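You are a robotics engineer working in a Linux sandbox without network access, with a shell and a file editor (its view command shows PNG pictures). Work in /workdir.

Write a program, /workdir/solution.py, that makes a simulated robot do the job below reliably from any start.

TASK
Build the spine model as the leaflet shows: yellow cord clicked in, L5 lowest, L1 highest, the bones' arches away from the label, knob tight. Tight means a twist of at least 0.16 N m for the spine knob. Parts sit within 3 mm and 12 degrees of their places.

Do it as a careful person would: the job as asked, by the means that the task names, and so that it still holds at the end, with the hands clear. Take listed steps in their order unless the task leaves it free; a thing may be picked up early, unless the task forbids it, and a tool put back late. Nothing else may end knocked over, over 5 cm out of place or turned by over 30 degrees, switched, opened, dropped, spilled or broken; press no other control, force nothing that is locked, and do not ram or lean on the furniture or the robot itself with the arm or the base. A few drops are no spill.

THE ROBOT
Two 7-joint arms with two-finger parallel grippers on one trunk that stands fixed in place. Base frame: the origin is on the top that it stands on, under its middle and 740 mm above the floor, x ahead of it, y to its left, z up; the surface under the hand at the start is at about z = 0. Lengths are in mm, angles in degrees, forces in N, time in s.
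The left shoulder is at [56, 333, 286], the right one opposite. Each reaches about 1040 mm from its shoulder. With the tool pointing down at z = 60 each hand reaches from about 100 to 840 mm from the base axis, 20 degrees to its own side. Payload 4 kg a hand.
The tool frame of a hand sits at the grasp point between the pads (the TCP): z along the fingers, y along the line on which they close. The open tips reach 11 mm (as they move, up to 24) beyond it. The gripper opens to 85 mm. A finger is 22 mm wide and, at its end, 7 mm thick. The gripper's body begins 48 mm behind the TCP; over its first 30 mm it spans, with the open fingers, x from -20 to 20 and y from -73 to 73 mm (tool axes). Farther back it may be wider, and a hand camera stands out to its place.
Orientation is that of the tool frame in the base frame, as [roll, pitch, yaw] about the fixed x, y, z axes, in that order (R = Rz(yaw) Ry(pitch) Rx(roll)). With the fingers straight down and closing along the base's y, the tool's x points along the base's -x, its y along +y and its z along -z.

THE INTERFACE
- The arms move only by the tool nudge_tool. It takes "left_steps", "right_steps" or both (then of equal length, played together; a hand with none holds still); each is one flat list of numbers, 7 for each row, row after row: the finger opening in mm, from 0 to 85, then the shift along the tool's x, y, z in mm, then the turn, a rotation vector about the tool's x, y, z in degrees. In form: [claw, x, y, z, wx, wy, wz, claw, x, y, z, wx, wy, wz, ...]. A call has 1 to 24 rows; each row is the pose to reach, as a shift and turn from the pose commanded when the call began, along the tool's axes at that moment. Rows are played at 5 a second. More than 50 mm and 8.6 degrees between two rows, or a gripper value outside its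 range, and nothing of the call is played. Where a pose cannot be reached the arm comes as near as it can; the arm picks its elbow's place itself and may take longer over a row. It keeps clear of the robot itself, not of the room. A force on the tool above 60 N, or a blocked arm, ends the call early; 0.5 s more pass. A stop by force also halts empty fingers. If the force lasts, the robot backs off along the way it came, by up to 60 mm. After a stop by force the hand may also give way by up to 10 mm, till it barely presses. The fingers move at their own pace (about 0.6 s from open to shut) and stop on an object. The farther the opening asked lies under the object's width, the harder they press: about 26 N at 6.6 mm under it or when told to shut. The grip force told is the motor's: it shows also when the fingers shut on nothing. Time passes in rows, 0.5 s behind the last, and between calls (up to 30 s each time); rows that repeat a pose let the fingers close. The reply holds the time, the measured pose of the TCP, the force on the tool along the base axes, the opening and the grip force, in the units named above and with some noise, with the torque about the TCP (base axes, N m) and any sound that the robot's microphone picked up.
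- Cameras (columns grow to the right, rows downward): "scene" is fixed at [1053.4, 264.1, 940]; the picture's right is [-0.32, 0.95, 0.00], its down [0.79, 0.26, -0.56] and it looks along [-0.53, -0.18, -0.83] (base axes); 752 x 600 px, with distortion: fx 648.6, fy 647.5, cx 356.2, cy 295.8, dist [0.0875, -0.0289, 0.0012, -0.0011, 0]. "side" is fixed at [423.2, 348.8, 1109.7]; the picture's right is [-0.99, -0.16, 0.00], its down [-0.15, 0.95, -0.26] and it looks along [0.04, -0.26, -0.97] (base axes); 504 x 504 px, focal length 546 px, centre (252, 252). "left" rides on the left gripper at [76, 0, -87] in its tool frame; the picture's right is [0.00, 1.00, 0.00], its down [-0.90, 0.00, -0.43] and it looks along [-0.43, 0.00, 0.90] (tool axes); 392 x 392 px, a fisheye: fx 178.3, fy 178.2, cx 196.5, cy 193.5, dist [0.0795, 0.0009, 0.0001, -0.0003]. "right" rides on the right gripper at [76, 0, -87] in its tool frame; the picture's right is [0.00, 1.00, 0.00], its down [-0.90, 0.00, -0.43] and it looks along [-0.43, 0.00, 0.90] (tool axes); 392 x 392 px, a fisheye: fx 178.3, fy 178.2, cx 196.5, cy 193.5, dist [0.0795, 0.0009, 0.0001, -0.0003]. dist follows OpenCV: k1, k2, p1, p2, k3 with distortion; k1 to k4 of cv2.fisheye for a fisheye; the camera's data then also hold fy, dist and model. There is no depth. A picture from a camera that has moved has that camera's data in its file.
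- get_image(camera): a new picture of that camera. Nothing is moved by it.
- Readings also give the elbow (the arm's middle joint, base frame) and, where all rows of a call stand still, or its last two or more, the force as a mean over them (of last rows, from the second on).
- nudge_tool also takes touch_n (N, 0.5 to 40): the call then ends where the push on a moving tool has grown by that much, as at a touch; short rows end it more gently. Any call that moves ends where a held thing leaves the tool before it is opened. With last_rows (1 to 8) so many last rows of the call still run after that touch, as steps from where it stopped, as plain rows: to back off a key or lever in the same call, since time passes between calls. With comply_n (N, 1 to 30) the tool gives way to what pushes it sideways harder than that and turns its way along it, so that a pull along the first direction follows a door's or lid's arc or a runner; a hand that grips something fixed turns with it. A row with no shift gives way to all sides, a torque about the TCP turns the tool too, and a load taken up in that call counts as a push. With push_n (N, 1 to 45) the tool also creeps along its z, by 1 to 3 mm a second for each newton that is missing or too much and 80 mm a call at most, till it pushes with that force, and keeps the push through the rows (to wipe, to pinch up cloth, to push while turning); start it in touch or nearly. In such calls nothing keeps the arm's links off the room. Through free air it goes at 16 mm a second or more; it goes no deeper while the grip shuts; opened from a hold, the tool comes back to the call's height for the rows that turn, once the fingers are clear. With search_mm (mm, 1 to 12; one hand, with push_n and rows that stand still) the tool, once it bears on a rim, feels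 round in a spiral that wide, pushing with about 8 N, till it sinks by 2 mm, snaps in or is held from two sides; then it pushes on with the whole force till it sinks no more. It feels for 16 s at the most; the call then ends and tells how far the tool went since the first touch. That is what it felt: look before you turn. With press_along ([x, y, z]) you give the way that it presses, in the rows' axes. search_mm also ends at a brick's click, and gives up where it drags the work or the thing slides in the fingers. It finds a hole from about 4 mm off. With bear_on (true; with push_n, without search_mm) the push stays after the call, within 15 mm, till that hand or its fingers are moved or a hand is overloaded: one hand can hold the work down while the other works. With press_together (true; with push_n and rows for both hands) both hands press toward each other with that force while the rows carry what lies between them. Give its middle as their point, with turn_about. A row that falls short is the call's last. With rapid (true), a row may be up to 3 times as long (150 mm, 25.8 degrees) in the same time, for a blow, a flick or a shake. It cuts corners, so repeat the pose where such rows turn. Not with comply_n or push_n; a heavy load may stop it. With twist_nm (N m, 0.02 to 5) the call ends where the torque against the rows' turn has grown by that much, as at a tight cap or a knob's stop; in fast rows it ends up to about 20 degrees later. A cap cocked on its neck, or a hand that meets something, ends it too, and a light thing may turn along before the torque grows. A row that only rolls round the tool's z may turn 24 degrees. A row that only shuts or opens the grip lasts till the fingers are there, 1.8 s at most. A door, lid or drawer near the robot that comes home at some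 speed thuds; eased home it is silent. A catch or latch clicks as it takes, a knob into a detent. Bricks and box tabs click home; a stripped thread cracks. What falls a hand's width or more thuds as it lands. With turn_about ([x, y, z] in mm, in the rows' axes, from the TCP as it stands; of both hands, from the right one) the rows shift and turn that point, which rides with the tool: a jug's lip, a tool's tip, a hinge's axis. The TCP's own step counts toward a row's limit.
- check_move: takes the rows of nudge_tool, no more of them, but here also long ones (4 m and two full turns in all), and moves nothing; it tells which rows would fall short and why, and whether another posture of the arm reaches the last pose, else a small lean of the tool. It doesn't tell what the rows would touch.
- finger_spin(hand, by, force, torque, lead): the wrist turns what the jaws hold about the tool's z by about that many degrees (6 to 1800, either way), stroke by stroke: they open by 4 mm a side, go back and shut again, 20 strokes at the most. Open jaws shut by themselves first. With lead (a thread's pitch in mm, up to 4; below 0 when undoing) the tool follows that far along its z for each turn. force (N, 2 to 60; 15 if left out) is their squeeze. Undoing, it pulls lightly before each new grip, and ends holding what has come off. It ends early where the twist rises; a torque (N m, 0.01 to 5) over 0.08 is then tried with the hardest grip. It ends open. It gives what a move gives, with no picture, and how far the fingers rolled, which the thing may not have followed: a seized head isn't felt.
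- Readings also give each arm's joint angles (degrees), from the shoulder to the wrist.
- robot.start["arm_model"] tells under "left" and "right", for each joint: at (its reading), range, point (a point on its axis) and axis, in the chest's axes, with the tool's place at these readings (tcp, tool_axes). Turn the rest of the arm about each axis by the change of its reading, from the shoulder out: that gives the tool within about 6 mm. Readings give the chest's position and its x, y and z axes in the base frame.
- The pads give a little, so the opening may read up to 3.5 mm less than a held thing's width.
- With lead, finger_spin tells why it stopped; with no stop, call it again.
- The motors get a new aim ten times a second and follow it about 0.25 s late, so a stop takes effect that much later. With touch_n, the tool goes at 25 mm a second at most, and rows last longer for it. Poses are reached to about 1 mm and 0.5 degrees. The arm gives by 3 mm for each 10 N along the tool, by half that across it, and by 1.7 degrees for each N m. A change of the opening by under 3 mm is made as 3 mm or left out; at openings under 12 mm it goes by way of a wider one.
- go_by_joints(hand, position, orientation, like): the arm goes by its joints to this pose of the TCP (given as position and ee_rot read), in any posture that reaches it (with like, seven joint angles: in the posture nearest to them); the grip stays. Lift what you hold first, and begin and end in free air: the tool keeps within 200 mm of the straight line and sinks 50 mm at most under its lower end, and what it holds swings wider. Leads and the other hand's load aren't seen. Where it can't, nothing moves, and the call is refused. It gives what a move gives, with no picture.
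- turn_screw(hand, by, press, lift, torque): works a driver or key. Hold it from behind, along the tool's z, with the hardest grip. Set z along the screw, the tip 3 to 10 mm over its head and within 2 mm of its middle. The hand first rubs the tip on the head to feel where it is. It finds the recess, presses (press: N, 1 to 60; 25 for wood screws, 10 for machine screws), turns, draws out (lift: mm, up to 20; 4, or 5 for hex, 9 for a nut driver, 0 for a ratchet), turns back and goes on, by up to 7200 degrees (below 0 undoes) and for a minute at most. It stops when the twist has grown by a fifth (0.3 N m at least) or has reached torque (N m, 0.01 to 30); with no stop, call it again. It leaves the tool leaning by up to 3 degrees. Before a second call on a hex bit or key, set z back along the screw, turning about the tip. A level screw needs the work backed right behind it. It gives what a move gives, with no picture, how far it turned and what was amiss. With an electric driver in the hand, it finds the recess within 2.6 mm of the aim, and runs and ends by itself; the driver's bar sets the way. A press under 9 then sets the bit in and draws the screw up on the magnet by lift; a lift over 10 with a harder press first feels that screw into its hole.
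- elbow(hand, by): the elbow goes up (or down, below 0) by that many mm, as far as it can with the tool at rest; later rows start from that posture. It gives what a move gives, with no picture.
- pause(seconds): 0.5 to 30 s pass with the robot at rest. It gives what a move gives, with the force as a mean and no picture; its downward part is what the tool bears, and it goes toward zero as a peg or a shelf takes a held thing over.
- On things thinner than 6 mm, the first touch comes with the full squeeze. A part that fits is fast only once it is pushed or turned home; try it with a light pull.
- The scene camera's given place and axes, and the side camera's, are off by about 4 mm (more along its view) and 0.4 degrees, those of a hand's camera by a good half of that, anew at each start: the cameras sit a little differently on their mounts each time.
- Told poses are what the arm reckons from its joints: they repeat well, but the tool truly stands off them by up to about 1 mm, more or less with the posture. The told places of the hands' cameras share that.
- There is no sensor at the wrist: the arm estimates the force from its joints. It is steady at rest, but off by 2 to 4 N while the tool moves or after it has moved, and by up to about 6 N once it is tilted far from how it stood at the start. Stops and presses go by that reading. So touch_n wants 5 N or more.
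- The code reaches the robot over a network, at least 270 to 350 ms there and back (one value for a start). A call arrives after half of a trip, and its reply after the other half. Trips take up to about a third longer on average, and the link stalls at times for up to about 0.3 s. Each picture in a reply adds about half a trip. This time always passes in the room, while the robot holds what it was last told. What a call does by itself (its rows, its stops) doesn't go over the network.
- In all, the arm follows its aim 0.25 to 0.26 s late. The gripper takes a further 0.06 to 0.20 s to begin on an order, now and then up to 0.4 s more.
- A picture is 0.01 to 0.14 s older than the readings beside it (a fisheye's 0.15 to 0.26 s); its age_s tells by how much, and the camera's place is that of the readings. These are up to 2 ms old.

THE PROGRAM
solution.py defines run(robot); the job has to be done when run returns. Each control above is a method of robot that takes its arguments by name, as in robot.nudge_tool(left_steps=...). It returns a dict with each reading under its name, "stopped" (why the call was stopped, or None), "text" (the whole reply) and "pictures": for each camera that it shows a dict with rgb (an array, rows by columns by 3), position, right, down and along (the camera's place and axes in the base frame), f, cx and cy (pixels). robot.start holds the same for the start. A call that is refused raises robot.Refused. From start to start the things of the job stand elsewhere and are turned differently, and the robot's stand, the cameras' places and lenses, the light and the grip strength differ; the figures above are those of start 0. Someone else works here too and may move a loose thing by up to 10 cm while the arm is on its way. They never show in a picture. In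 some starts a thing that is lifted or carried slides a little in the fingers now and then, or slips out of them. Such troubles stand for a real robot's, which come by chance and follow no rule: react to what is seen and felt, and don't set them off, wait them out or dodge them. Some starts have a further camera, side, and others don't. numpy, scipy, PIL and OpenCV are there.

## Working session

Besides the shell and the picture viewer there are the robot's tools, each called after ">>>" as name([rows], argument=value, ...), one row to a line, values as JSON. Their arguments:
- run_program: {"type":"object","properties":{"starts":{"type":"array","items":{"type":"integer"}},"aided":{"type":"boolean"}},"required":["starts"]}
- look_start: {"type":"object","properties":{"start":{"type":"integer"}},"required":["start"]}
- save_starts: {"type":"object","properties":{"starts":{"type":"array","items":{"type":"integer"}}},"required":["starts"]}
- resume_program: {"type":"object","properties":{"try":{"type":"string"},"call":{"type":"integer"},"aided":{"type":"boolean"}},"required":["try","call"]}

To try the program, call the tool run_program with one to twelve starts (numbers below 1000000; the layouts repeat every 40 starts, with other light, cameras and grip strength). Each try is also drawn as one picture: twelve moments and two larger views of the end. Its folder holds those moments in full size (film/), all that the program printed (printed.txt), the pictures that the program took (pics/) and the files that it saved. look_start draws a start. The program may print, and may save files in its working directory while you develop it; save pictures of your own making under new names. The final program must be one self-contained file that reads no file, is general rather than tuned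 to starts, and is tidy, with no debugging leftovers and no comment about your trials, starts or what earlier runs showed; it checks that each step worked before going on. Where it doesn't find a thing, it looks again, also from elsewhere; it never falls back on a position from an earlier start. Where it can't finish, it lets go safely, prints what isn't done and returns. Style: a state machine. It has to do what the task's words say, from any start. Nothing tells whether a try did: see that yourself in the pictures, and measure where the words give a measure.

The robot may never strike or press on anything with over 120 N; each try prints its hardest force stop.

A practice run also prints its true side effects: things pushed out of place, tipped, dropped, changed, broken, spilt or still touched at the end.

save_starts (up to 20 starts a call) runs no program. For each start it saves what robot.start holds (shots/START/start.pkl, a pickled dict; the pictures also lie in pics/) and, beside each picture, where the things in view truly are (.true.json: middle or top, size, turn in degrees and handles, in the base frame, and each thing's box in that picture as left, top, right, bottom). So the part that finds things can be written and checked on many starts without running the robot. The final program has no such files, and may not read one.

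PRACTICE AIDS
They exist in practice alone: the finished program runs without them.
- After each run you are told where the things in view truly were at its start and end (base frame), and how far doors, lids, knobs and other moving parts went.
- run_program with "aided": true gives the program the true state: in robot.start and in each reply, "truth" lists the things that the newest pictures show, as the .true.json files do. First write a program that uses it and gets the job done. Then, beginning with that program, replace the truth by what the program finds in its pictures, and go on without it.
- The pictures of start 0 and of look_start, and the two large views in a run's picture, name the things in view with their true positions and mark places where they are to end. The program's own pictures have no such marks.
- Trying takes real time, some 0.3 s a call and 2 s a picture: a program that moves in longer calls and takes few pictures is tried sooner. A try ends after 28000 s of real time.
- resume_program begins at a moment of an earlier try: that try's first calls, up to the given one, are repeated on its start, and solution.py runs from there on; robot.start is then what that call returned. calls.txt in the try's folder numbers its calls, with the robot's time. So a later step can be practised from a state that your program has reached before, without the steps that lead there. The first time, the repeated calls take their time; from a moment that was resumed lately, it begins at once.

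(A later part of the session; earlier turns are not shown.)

```bash
cd /workdir; ls; wc -l src/*; cat src/10_motion.py
```

```text
__pycache__
build.py
chaos.py
dev.py
devextra.py
devflip.py
devhooks.py
droptest.py
ed.py
final_034.py
final_040.py
good_021.py
good_023.py
good_029.py
good_031.py
good_032.py
good_033.py
good_036.py
good_039.py
lib0.py
lib1.py
pics
runs
shots
simplan.py
solution.py
src
src_bak3
src_bak4
src_bak5
src_bak6
src_bak7
start0
stats.py
v
  283 src/10_motion.py
   80 src/20_picture.py
  119 src/30_fit.py
  212 src/40_shapes.py
   52 src/45_measures.py
  315 src/50_find.py
  362 src/60_plan.py
  510 src/70_job.py
 1933 total
"""Builds the spine model: finds the parts with the hand cameras and threads them on in the leaflet's order."""
from contextlib import suppress
from enum import Enum, auto
from itertools import islice, product

import cv2
import numpy as np
from scipy import ndimage
from scipy.optimize import linear_sum_assignment, minimize
from scipy.spatial import cKDTree, distance
from scipy.spatial.transform import Rotation

# Moving the arms. Lengths are in mm and angles in degrees, in the base frame.

UP = np.array([0.0, 0.0, 1.0])
FINGERS_DOWN = np.diag([-1.0, 1.0, -1.0])
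TRAVEL_Z = 305.0
HIGH_Z = 380.0


def turn(axis, degrees):
    return Rotation.from_euler(axis, degrees, degrees=True).as_matrix()


def heading(degrees):
    return np.array([np.cos(np.radians(degrees)), np.sin(np.radians(degrees)), 0.0])


def bearing(vector):
    return float(np.degrees(np.arctan2(vector[1], vector[0])))


def wrap(degrees, period=360.0):
    return (degrees + period / 2) % period - period / 2


def at(point, z):
    return np.array([point[0], point[1], z], float)


def apart(a, b):
    return float(np.hypot(a[0] - b[0], a[1] - b[1]))


class Setback(Exception):
    """A step did not work; the state machine decides how to go on."""


class Pose:
    """A tool pose. The camera looks along yaw; a positive tilt swings the fingers that way."""

    def __init__(self, p, yaw, tilt=0.0):
        self.p, self.yaw, self.tilt = np.array(p, float), float(yaw), float(tilt)
        self.R = turn("z", yaw) @ turn("y", -tilt) @ FINGERS_DOWN

    def moved(self, shift):
        return Pose(self.p + shift, self.yaw, self.tilt)

    def level(self, z):
        return Pose(at(self.p, z), self.yaw, self.tilt)

    def back(self, distance):
        return self.moved(-distance * self.R[:, 2])


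def pose_like(p, R, yaw):
    """The pose nearest to the axes R, with its yaw on the turn nearest to the given one."""
    yaw += wrap(bearing(R[:, 1]) - 90 - yaw)
    return Pose(p, yaw, np.degrees(np.arctan2(R[:, 2] @ heading(yaw), -R[2, 2])))


def line(a, b, step=45.0):
    n = int(np.ceil(max(np.linalg.norm(b.p - a.p) / step, np.hypot(b.yaw - a.yaw, b.tilt - a.tilt) / 8.2, 1)))
    return [Pose(a.p + t * (b.p - a.p), a.yaw + t * (b.yaw - a.yaw), a.tilt + t * (b.tilt - a.tilt))
            for t in np.arange(1, n + 1) / n]


class Arm:
    """One arm. Keeps track of the commanded pose and plays paths as rows."""

    def __init__(self, robot, name):
        self.robot, self.name = robot, name
        self.sign = 1 if name == "left" else -1
        model = robot.start["arm_model"][name]
        joints = np.array(model["point"]) + robot.start["chest position"]
        self.shoulder = at(joints[0], joints[1][2])
        self.upper_arm, self.forearm = np.linalg.norm(joints[[3, 5]] - joints[[1, 3]], axis=1)
        self.span = self.upper_arm + self.forearm - 8
        self.hand_length = np.linalg.norm(np.array(model["tcp"]) - model["point"][5])
        self.parking = self.aloft(62, 150)
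        self.reply = robot.start
        self.opening = 85.0
        self.mount = np.zeros(6)
        self.parked = self.calibrated = False
        self.adopt()

    def read(self, name):
        return np.array(self.reply[f"{self.name}_{name}"], float)

    def measured(self):
        return self.read("position"), turn("xyz", self.read("ee_rot"))

    def adopt(self):
        """Takes the measured pose as the commanded one."""
        p, self.R = self.measured()
        roll = 165 - self.read("joint angles")[6]
        self.pose = pose_like(p, self.R, bearing(p - self.shoulder) + self.sign * roll)

    def roll(self, pose):
        """How far the wrist is wound: 0 with the camera toward the shoulder, usable from about 10 to 330."""
        return self.sign * (pose.yaw - bearing(pose.p - self.shoulder))

    def wound(self, pose):
        """The same pose with its yaw on the turn that the wrist can take."""
        roll = self.roll(pose)
        return Pose(pose.p, pose.yaw + self.sign * (wrap(roll - 170) + 170 - roll), pose.tilt)

    def aloft(self, outward, roll):
        """A high pose at an easy distance, swung so many degrees out to the arm's own side."""
        return Pose(at(self.shoulder, HIGH_Z) + 470 * heading(self.sign * outward), self.sign * (outward + roll))

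    def wrist(self, pose):
        return pose.back(self.hand_length).p

    def stretch(self, pose):
        return float(np.linalg.norm(self.wrist(pose) - self.shoulder))

    def reaches(self, pose):
        return (self.stretch(pose) < self.span - 3 and apart(self.wrist(pose), self.shoulder) > 225
                and abs(wrap(self.roll(pose) - 170)) < 168)

    def links(self, pose):
        """Points along the upper arm and the forearm, with the elbow somewhat short of its highest."""
        length, wrist = self.stretch(pose), self.wrist(pose)
        way = (wrist - self.shoulder) / length
        along = (length ** 2 + self.upper_arm ** 2 - self.forearm ** 2) / (2 * length)
        rise = (UP - way[2] * way) / np.linalg.norm(UP - way[2] * way)
        elbow = self.shoulder + along * way + 0.7 * np.sqrt(max(self.upper_arm ** 2 - along ** 2, 0)) * rise
        return np.r_[np.linspace(self.shoulder, elbow, 14)[3:], np.linspace(elbow, wrist, 12)]

    def above(self, pose, z=TRAVEL_Z):
        """The pose raised to z, drawn toward the shoulder as far as the reach demands."""
        pose = pose.level(z)
        inward = -heading(bearing(pose.p - self.shoulder))
        for _ in range(80):
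            if self.stretch(pose) < self.span - 12:
                break
            pose = pose.moved(5 * inward)
        return pose

    def arc(self, a, b, bow=0.0):
        """A swing about the shoulder, bowed to one side by so many millimetres."""
        ends = np.array([[apart(q.p, self.shoulder), bearing(q.p - self.shoulder), q.p[2], q.yaw, q.tilt]
                         for q in (a, b)])
        change = ends[1] - ends[0]
        length = np.linalg.norm([change[0], np.radians(change[1]) * ends[:, 0].max(), change[2]])
        n = int(np.ceil(max((length + np.pi * abs(bow)) / 45, np.hypot(change[3], change[4]) / 8.2, 1)))
        shares, aside = np.arange(1, n + 1) / n, bow * heading(bearing(b.p - a.p) + 90)
        return [Pose(at(self.shoulder, z) + r * heading(az) + np.sin(np.pi * share) * aside, yaw, tilt)
                for share, (r, az, z, yaw, tilt) in zip(shares, ends[0] + shares[:, None] * change)]

    def route(self, a, b):
        """Up to travel height, across, and down to b."""
        top_a = self.above(a, max(a.p[2], TRAVEL_Z))
        top_b = self.above(b, max(b.p[2], TRAVEL_Z))
        path = line(a, top_a) if np.linalg.norm(top_a.p - a.p) > 3 else []
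        path += self.arc(top_a, top_b)
        return path + (line(top_b, b) if np.linalg.norm(top_b.p - b.p) > 0.1 else [])

    def rows(self, path):
        """The path as 24 rows at most. Their rotation vectors run on past half a turn."""
        rows, spin = [], np.zeros(3)
        for q in path:
            short = Rotation.from_matrix(self.R.T @ q.R).as_rotvec(degrees=True)
            same = short * (1 + np.array([[0], [-360], [360]]) / (np.linalg.norm(short) + 1e-9))
            spin = same[np.argmin(np.linalg.norm(same - spin, axis=1))]
            rows.append([self.opening, *(self.R.T @ (q.p - self.pose.p)), *spin])
        kept = np.linspace(0, len(rows) - 1, 25)[1:].round().astype(int) if len(rows) > 24 else slice(None)
        return {f"{self.name}_steps": np.array(rows)[kept].ravel().tolist()}

    def can(self, path):
        """Asks the robot whether the arm can follow the path from where it is."""
        try:
            verdict = self.robot.check_move(**self.rows(path))["text"]
        except self.robot.Refused as refusal:
            verdict = f"would fall short: {refusal}"
        if "fall short" in verdict: note('  cannot', len(path), verdict[:260])  # DEV
        return "fall short" not in verdict

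    def follow(self, path, opening=None, rest=1, **options):
        """Plays a path. Returns False where it ended early."""
        if opening is not None:
            self.opening = float(opening)
        path = list(path) + [path[-1]] * rest
        self.parked = False
        for first in range(0, len(path), 24):
            part = path[first:first + 24]
            self.reply = self.robot.nudge_tool(**self.rows(part), **options)
            if self.reply["stopped"] or "out of reach" in self.reply["text"]:
                if not options: note('  short', self.name, part[-1].p, self.roll(part[-1]), part[-1].tilt, self.measured()[0], self.read('joint angles'), self.read('elbow'), self.reply['text'].split('chest axes')[-1][40:])  # DEV
                self.adopt()
                return False
            self.pose, self.R = part[-1], part[-1].R
        return True

    def mend_drift(self, tolerance):
        """At rest in free air, the measured position shows where the commanded one really is."""
        drift = self.read("position") - self.pose.p
        if np.linalg.norm(drift) > tolerance:
            note('  drift', self.name, drift)  # DEV
            self.pose = self.pose.moved(drift)

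    def unfold(self, pose):
        """Goes to a high pose by the joints, into the elbow-up posture that all paths reckon with."""
        pose = self.wound(pose)
        like = [-self.sign * bearing(pose.p - self.shoulder), 20, 0, 80, 0, 80, 180 - self.roll(pose)]
        self.reply = self.robot.go_by_joints(
            hand=self.name, position=pose.p.tolist(), like=like,
            orientation=Rotation.from_matrix(pose.R).as_euler("xyz", degrees=True).tolist())
        self.parked = False
        self.adopt()

    def untwist(self):
        """Close to the shoulder the upper arm can tip over backward and stay so; this rights it."""
        outward = self.sign * bearing(self.pose.p - self.shoulder)
        if abs(wrap(self.read("joint angles")[0] + outward)) > 100:
            note('UNTWIST', self.name, self.pose.p, self.read("joint angles"))  # DEV
            self.move(line(self.pose, self.above(self.pose, HIGH_Z)))
            self.unfold(self.aloft(np.clip(outward, -50, 60), self.roll(self.pose)))
            note('  untwisted', self.pose.p, self.read("joint angles"))  # DEV

    def raise_elbow(self):
        """Long rolls of the wrist swing the elbow aside; this brings it up again."""
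        way, elbow = self.wrist(self.pose) - self.shoulder, self.read("elbow") - self.shoulder
        side = np.cross(UP, way)
        if abs(elbow @ side) > 0.7 * (elbow @ np.cross(way, side)) / np.linalg.norm(way):
            with suppress(self.robot.Refused):
                self.reply = self.robot.elbow(hand=self.name, by=300)

    def spin(self, degrees, **options):
        self.reply = self.robot.finger_spin(hand=self.name, by=degrees, **options)
        self.opening = min(self.width(), 85.0)
        self.adopt()
        return self.reply

    def go(self, pose, step=45.0, **options):
        return self.follow(line(self.pose, pose, step), **options)

    def move(self, path, **options):
        if not self.follow(path, **options):
            raise Setback(f"the {self.name} arm did not get where it was sent")

    def travel(self, pose, **options):
        self.move(self.route(self.pose, pose), **options)
        self.mend_drift(2.5)
        self.raise_elbow()

    def rise(self):
        """Goes up to travel height, straight up at first. A tilted hand rights itself where the wrist demands it."""
        if self.pose.p[2] < TRAVEL_Z - 1:
            clear = self.pose.level(min(self.pose.p[2] + 90, TRAVEL_Z))
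            clear = clear if self.reaches(clear) else self.pose
            upright = self.above(Pose(clear.p, clear.yaw))
            ways = [line(self.pose, clear, 30) + line(clear, top) for top in (self.above(clear), upright)]
            self.move(ways[0] if abs(clear.tilt) < 5 else next(filter(self.can, ways), line(self.pose, upright)))

    def park(self):
        """Swings the arm out to its own side, clear of the table."""
        if not self.parked:
            self.travel(self.parking)
            self.parked = True

    def grip(self, opening):
        self.follow([self.pose], opening=opening)
        return self.width()

    def width(self):
        return float(self.read("gripper_width"))

    def look(self):
        """A picture from the hand's camera."""
        picture = self.robot.get_image(camera=self.name)["pictures"][self.name]
        return Picture(picture, self.mount, self.width())
```

```bash
cd /workdir; cat src/45_measures.py src/50_find.py
```

```text
import copy  # DEV
OVERTURNED = {SACRUM: OverturnedSacrum(), **{v: copy.copy(v) for v in VERTEBRAE}}
STEPS = [SACRUM, CORD] + [part for vertebra in VERTEBRAE for part in (DISC, vertebra)] + [DISC, KNOB]
LEAFLET = np.array(
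    [(x, share * depth, share * 265) for x in np.linspace(-210, 210, 22) for share in np.linspace(0, 1, 16)
     for depth in ((134, 193) if abs(x) > 205 else (134,))]
    + [(x, y, z) for x in (-210, 210) for y in range(20, 194, 20) for z in range(0, min(2 * y, 265), 20)])

HOVER = 45.0                # from the near look to the grasp
LIFT = 45.0                 # a carried part's height over the table
OVER_STUD = STAND.stud_top + 13
SOCKET_TOP = STAND.height + SACRUM.height
CORD_SEAT = 44.0            # the cord's foot once it has snapped in
CORD_IN_BLOCK = 6.0         # the cord's foot in its block
TABLE_SIDE = 365.0
RAISED_SLACK = 6.0          # how unsure the height is of a part that lies on something
KNOB_START = 236.2          # the knob's underside where its thread begins to take
KNOB_TRAVEL, PITCH = 6.0, 1.0


class Thing:
    """A shape at a place."""

    def __init__(self, shape, place):
        self.shape, self.place = shape, place

    @property
    def fallen(self):
        return self.place.lean > 45

    @property
    def overturned(self):
        return self.shape in OVERTURNED.values()

    @property
    def raised(self):
        return self.shape is not CORD and self.place.p[2] > 1

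    @property
    def middle(self):
        return self.shape.height / 2 * UP if self.fallen else self.shape.middle

    def centre(self):
        return self.place(self.middle)

    def laid(self, spot, yaw):
        """Its place once it is set down with its middle on the spot."""
        R = turn("z", yaw) @ turn("y", 90 if self.fallen else 0)
        return Place(at(spot, CORD.thickness / 2 if self.fallen else 0) - R @ self.middle, R=R)

    def solid(self, margin):
        return padded(self.place(self.shape.solid), margin)


# Finding the things

CELL = 4.0
TABLE = np.stack(np.broadcast_arrays(np.arange(-40, 1120, CELL)[:, None], np.arange(-380, 381, CELL), 0.0), -1)


def likeness(picture, shape, spots, yaws):
    """How much each spot and turn looks like the shape, from 0 to 1."""
    turns = np.array([turn("z", yaw) for yaw in yaws])

    def seen(image, local):
        return picture.sample(image, spots[:, None, None] + np.einsum("tij,nj->tni", turns, local - shape.middle))

    inside = sum(share * seen(picture.looks[look], points).mean(-1) for look, share, points in shape.probes)
    ground = 1 - picture.looks[shape.probes[0][0]] if spots[0, 2] else picture.looks["wood"]
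    beside = np.maximum(seen(ground, shape.around), seen(ground, shape.around + shape.height * UP)).mean(-1)
    return (inside / sum(probe[1] for probe in shape.probes) * beside) ** 1.5


def match(pictures, shape, centre, span):
    """How much the best place near the centre, and at its height, looks like the shape, and that place."""
    yaws = np.arange(0, max(shape.period, 1), 15.0)
    for step in (span / 3, span / 9):
        grid = np.arange(-3, 3.1) * step
        spots = np.array([centre + [x, y, 0] for x in grid for y in grid])
        scores = np.mean([likeness(picture, shape, spots, yaws) for picture in pictures], axis=0)
        best = yaws[np.argmax(scores.max(0))]
        turned = wrap(yaws - best, max(shape.period, 1))
        top = np.maximum(scores - scores.max() + 0.04, 0) * (np.abs(turned) < 40)
        centre, yaw = at(top.sum(1) @ spots / top.sum(), centre[2]), best + top.sum(0) @ turned / top.sum()
        yaws = yaw + (np.arange(-12, 12.1, 3) if shape.period else np.zeros(1))
    return float(scores.max()), Place(centre - turn("z", yaw) @ shape.middle, yaw)


def shows(picture, shape, spot):
    points = at(spot, shape.height) + circle(2 * shape.radius)
    return picture.steepness(at(spot, 0)) > 0.58 and picture.sees(points).mean() > 0.9


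def views_of(pictures, shape, spot):
    """The pictures that show the spot, the steepest view first."""
    return sorted((picture for picture in pictures if shows(picture, shape, spot)),
                  key=lambda picture: -picture.steepness(at(spot, 0)))


def measure(picture, thing, span=9.0):
    """The fit of a thing's outline near its known place, or None where it is not there."""
    shape = thing.shape
    if shape is STAND:
        fit = Fit(picture, STAND, thing.place, ON_TABLE[:2], (5, 3, 1.5))
    elif shape is CORD:
        fit = Fit(picture, CORD, thing.place, ON_TABLE if thing.fallen else ON_TABLE[:2], (6, 3, 1.5))
    else:
        score, place = match([picture], shape, thing.centre(), span)
        if score < 0.35:
            return None
        fit = Fit(picture, shape, place)
    return fit if fit.share > 0.3 else None


def find_overturned(picture, thing):
    """A bone's place where a near picture shows it lying upside down, or else None."""
    upright, overturned = measure(picture, thing), measure(picture, Thing(OVERTURNED[thing.shape], thing.place))
    if overturned and overturned.share > max(0.6, upright.share + 0.1 if upright else 0):
        return overturned.place
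    return None


def find_blobs(pictures, shape, z):
    """Spots at that height where any of the pictures shows a patch of about the shape's colour and size."""
    spots, sigma, points = [], shape.radius / CELL / 2, TABLE + (z + shape.height) * UP
    for picture in pictures:
        chart = picture.sample(picture.looks[shape.probes[0][0]], points) * picture.sees(points)
        blobs = ndimage.gaussian_filter(chart, sigma) - ndimage.gaussian_filter(chart, 2.2 * sigma)
        for spot in points[(blobs == ndimage.maximum_filter(blobs, int(3 * sigma))) & (blobs > 0.12)]:
            if shows(picture, shape, spot) and all(apart(spot, other) > 10 for other in spots):
                spots.append(at(spot, z))
    return spots


def find_all(pictures, shape):
    """Every place on the table that may hold the shape, as (likeness, place), the likeliest first."""
    matches = []
    for spot in find_blobs(pictures, shape, 0):
        pair = [match([picture], shape, spot, 8 + shape.radius / 4) for picture in views_of(pictures, shape, spot)[:2]]
        score, place = max(pair, key=lambda m: m[0])
        matches.append((0.75 * score + 0.25 * min(m[0] for m in pair), place))
    found = []
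    for score, place in sorted(matches, key=lambda m: -m[0]):
        if all(apart(place(shape.middle), other(shape.middle)) > shape.radius for _, other in found):
            found.append((score, place))
    return found


def find_raised(pictures, shape, spot):
    """Places near the spot at which the shape lies on top of something, as (likeness, place)."""
    found = []
    for seed in find_blobs(pictures, shape, 16):
        views = views_of(pictures, shape, seed)[:4]
        if apart(seed, spot) < 130 and len(views) > 1:
            heights = np.arange(-10.0, 45, 4)
            scores = np.array([match(views, shape, at(seed, z), 8 + shape.radius / 4)[0] for z in heights])
            top = np.maximum(scores - scores.max() + 0.05, 0)
            found.append(match(views, shape, at(seed, top @ heights / top.sum()), 8 + shape.radius / 4))
    return [(score, place.moved([0, 0, RAISED_SLACK / 2, 0, 0, 0])) for score, place in found if place.p[2] > 5]


def colour_misfit(picture, shape, place):
    """How far the colour of a vertebra's three tips is from that of the shape."""
    points = place(shape.tips[:, None] + np.r_[circle(5, count=6), circle(10, count=8)])
    colours = np.stack([picture.sample(picture.red, points), picture.sample(picture.blue, points)], -1)
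    plain = np.array([-0.08, 0.12])
    way = (shape.tip_colour - plain) / np.linalg.norm(shape.tip_colour - plain)
    along = (colours - plain) @ way
    aside = np.abs((colours - plain) @ [-way[1], way[0]])
    return -float(np.sort(along - 2 * aside, axis=1)[:, -3:].mean())


def find_upright_cord(pictures, spots, z, yaw=0.0):
    """How much the likeliest of the spots looks like the cord standing with its foot at z, and that place."""
    def score(spots):
        total, count = 0.0, 0.0
        shaft, over = spots[:, None] + column(z + 36, z + 172)[::2], spots[:, None] + column(z + 194, z + 208)
        for picture in pictures:
            total += (picture.sample(picture.looks["yellow"], shaft) * picture.sees(shaft)).mean(-1)
            total -= 0.3 * picture.sample(picture.looks["yellow"], over).mean(-1)
            count += picture.sees(shaft).mean(-1)
        return total / np.maximum(count, 0.8 * min(len(pictures), 2))

    spots = spots[np.argmax(score(spots))] + np.array([(x, y, 0) for x in range(-6, 7) for y in range(-6, 7)])
    scores = score(spots)
    return float(scores.max()), Place(at(spots[scores > scores.max() - 0.05].mean(0), z), yaw)


def find_fallen_cord(pictures, spot):
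    """How much the likeliest place looks like the cord lying on the table or across something, and that place.

    Its foot is the end nearer to the spot where it was dropped."""
    def place(x):
        """From the middle's x and y, the direction and the heights of both ends."""
        foot, head = np.clip(x[3:], 4.5, 70)
        R = turn("z", x[2]) @ turn("y", np.degrees(np.arccos((head - foot) / CORD.height)))
        return Place(at(x, (foot + head) / 2) - CORD.height / 2 * R[:, 2], R=R)

    def score(x):
        shaft = place(x)(np.linspace(2, CORD.height - 2, 40)[:, None] * UP)
        return np.mean([picture.sample(image, shaft).mean() for picture, image in zip(views, images)])

    patches, count = ndimage.label(ndimage.gaussian_filter(table_chart(pictures, "yellow"), 2) > 0.08)
    patch = TABLE[patches == 1 + np.argmax(np.bincount(patches.ravel(), minlength=2)[1:])]
    views = [p for p in pictures if count and p.steepness(patch.mean(0)) > 0.7 and p.sees(patch).mean() > 0.9]
    if len(views) < 2:
        return 0.0, None
    way = np.linalg.svd(patch - patch.mean(0), full_matrices=False)[2][0]
    x = np.r_[patch.mean(0)[:2], bearing(way if way @ (patch.mean(0) - spot) > 0 else -way), 10, 10]
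    for blur in (5, 2, 1):
        images = [ndimage.gaussian_filter(ramp(picture.blue, -0.06, -0.2), blur) for picture in views]
        x[3:] = np.clip(x[3:], 4.5, 70)
        x = minimize(lambda x: -score(x), x, method="Nelder-Mead",
                     options={"initial_simplex": x + blur * np.r_[np.zeros((1, 5)), np.eye(5)]}).x
    x[3:] *= x[3:] > 10
    return float(score(x)), place(x)


def find_cord(pictures, stand, trouble):
    """The cord's place, or None. It stands in its block unless there has been trouble."""
    found = [find_upright_cord(pictures, TABLE.reshape(-1, 3), CORD_IN_BLOCK)]
    if trouble is not None and found[0][0] < 0.8:
        found += [find_upright_cord(pictures, at(stand(SACRUM.socket), 0)[None], CORD_SEAT, stand.yaw + 270),
                  find_fallen_cord(pictures, trouble)]
    score, place = max(found, key=lambda entry: entry[0])
    note('cord scores', [f[0] for f in found], place.p, place.yaw, place.lean)  # DEV
    return place if score > 0.55 else None


def table_chart(pictures, look):
    """A look as the pictures show it on the table, steep views counting most."""
    total, weights = 0.0, 1e-3
    for picture in pictures:
        weight = picture.sees(TABLE) * (picture.position[2] / np.linalg.norm(TABLE - picture.position, axis=2)) ** 6
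        total, weights = total + weight * picture.sample(picture.looks[look], TABLE), weights + weight
    return total / weights


def find_bare(pictures, things):
    """Where the table has wide room, once the given things are taken away."""
    bare = table_chart(pictures, "wood") > 0.6
    for thing in things:
        bare |= np.linalg.norm(TABLE - at(thing.centre(), 0), axis=2) < thing.shape.radius + 20
    return ndimage.binary_erosion(bare, iterations=14)


def find_leaflet(pictures):
    """How well the leaflet's front edge shows on the table, and the place of its middle."""
    chart = (table_chart(pictures, "pale") - table_chart(pictures, "wood")).astype(np.float32)
    grid = np.arange(-60, 61) * CELL
    best = (-1.0, None)
    for yaw in np.arange(0, 360, 2.0):
        x, y = (np.add.outer(grid * axis[0], grid * axis[1]) for axis in turn("z", yaw).T[:2])
        face = (np.abs(x) < 208) & (y > 2) & (y < 40)
        table = (np.abs(x) < 235) & (y > -22) & (y < 14) & ((np.abs(x) > 214) | (y < -2))
        scores = cv2.filter2D(chart, -1, (face / face.sum() - table / table.sum()) / 2, borderType=cv2.BORDER_CONSTANT)
        if scores.max() > best[0]:
            best = (float(scores.max()), Place(TABLE.reshape(-1, 3)[scores.argmax()], yaw))
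    return best


def measure_stand(picture, place):
    """The stand's place near the given one, or None, and whether the label has confirmed it."""
    base = measure(picture, Thing(STAND, place))
    if base is None:
        return None, False
    label = Fit(picture, LABEL, base.place, np.r_[ON_TABLE[2:], [[*base.place.R[:, 1], 0, 0, 0]]])
    note('stand', base.place.p, base.share, label.place.p, label.place.yaw, label.share)  # DEV
    return (label.place, True) if label.share > 0.75 else (base.place, False)


def find_stand(pictures, known=None):
    """The stand's place, wherever it is and however it is turned, or None."""
    seeds = [place for score, place in find_all(pictures, STAND)[:2] if score > 0.25]
    for seed in [known] + seeds if known else seeds:
        for picture in views_of(pictures, STAND, seed.p):
            place, _ = measure_stand(picture, seed)
            if place is not None:
                turned = max((Place(place.p, yaw) for yaw in range(0, 360, 3)), key=lambda q:
                             picture.sample(picture.looks["cream"], q(LABEL.face)).mean()
                             + picture.sample(picture.looks["dark"], q(LABEL.around)).mean())
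                place, confirmed = measure_stand(picture, turned)
                if confirmed:
                    return place
    return None


def measure_hold(picture, shape, place, p, R):
    """The place of a held part in the tool frame (p, R). It counts as level unless it has plainly slid, never up."""
    def fitted(freedoms, start):
        return Fit(picture, shape, start, np.c_[freedoms[:, :3] @ R.T, freedoms[:, 3:] @ R.T], (6, 4, 2.5, 1.5), pivot)

    pivot = p + 14 * R[:, 2]
    freedoms = {CORD: AS_SWUNG, KNOB: AS_GRIPPED}.get(shape, AS_SLID)
    fit = fitted(freedoms, place)
    if fit.share < 0.7:
        slides = product((-4, 0, 4), (-4, 0, 4), (-12, 0, 12)) if freedoms is AS_SLID else product((-5, 5), [0], [0])
        starts = [place.moved(np.r_[R @ [x, 0, z], tilt * R[:, 1]], pivot) for x, z, tilt in slides]
        fit = max([fit] + [fitted(freedoms, start) for start in starts], key=lambda fit: fit.share)
    before, after = place.within(p, R), fit.place.within(p, R)
    tilt = Rotation.from_matrix(after.R @ before.R.T).as_rotvec(degrees=True)[1]
    note('held', shape.name, fit.share, after.p - before.p, Rotation.from_matrix(after.R @ before.R.T).as_rotvec(degrees=True))  # DEV
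    sunk = after.p[2] - before.p[2]
    slid = abs(tilt) > 5.5 if shape is DISC else abs(tilt) > 2.6 or sunk > 2.6
    if freedoms is AS_SLID and (not slid or sunk < -1.5):
        fit = max(fitted(AS_GRIPPED, place), fit, key=lambda f: f.share - 0.2 * (f is fit))
    return fit.place.within(p, R)


def find_mount(pictures, things, mount):
    """The camera mount with which the pictures agree on where the things are. Corrects their places too."""
    for _ in range(2):
        fits = {thing: list(filter(None, (measure(picture, thing)
                                          for picture in views_of(pictures, thing.shape, thing.centre()))))
                for thing in things}
        things = sorted((thing for thing in things if len(fits[thing]) > 1), key=lambda thing: -len(fits[thing]))[:7]
        if not things:
            raise Setback("too little is in view to check the camera")
        places, mount, scatter = agree([fits[thing] for thing in things], mount)
        for thing, place in zip(things, places):
            thing.place = Place(place.p, thing.place.yaw if thing.shape is STAND else place.yaw)
        for picture in pictures:
            picture.remount(mount)
    note('mount', mount, scatter, [(t.shape.name, len(fits[t])) for t in things])  # DEV
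    if scatter > 0.5:
        raise Setback("the camera's pictures do not agree")
    return mount


def is_seated(picture, shape, place):
    """Whether the picture shows the part at its place on the stand. A vertebra has to hide the disc under it."""
    look, _, points = shape.probes[0]
    shown = picture.sample(picture.looks["deep blue" if shape is DISC else look], place(points)).mean()
    note('seated', shape.name, shown, *([picture.sample(picture.looks["deep blue"], place(points * [1, 1, 0])).mean(), -colour_misfit(picture, shape, place)] if shape in VERTEBRAE else []))  # DEV
    if shape not in VERTEBRAE:
        return shown > (0.75 if shape is SACRUM else 0.5)
    under = picture.sample(picture.looks["deep blue"], place(points * [1, 1, 0])).mean()
    return shown > 0.5 and under < 0.4 and colour_misfit(picture, shape, place) < 0


def find_parts(pictures, wanted, stand, ghosts, trouble):
    """The wanted parts, as far as the pictures show them.

    ghosts: spots where a near look has found nothing; trouble: a spot where the next part may lie on something."""
    kinds = [shape if shape not in VERTEBRAE else VERTEBRAE[2] for shape in wanted if shape is not CORD]
    seen = [(score + 0.15 * (kind is SACRUM), Thing(kind, place)) for kind in set(kinds)
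            for score, place in find_all(pictures, kind) if score > 0.42]
    if trouble is not None and wanted[0] is not CORD:
        seen += [(score + 0.3, Thing(kinds[0], place))
                 for score, place in find_raised(pictures, kinds[0], trouble) if score > 0.6]
    seen = [(score - 0.25 * sum(np.linalg.norm(thing.centre() - ghost) < 15 for ghost in ghosts), thing)
            for score, thing in seen]
    things = []
    for score, thing in sorted(seen, key=lambda entry: -entry[0]):
        free = all(apart(thing.centre(), other.centre()) > 0.7 * max(thing.shape.radius, other.shape.radius) + 8
                   for other in things) and apart(thing.centre(), stand.p) > (30 if thing.raised else STAND.radius)
        if thing.shape in kinds and free and score > 0.2 and abs(thing.centre()[1]) < TABLE_SIDE:
            kinds.remove(thing.shape)
            things.append(thing)
    bones, levels = [thing for thing in things if thing.shape in VERTEBRAE], [s for s in wanted if s in VERTEBRAE]
    misfits = [[np.mean([colour_misfit(picture, shape, bone.place)
                         for picture in views_of(pictures, shape, bone.centre())[:2]] or 0) for shape in levels]
               for bone in bones]
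    for bone, level in zip(*linear_sum_assignment(np.reshape(misfits, (len(bones), len(levels))))):
        bones[bone].shape = levels[level]
    cord = find_cord(pictures, stand, trouble) if CORD in wanted else None
    return things + [Thing(CORD, cord)] if cord else things
```

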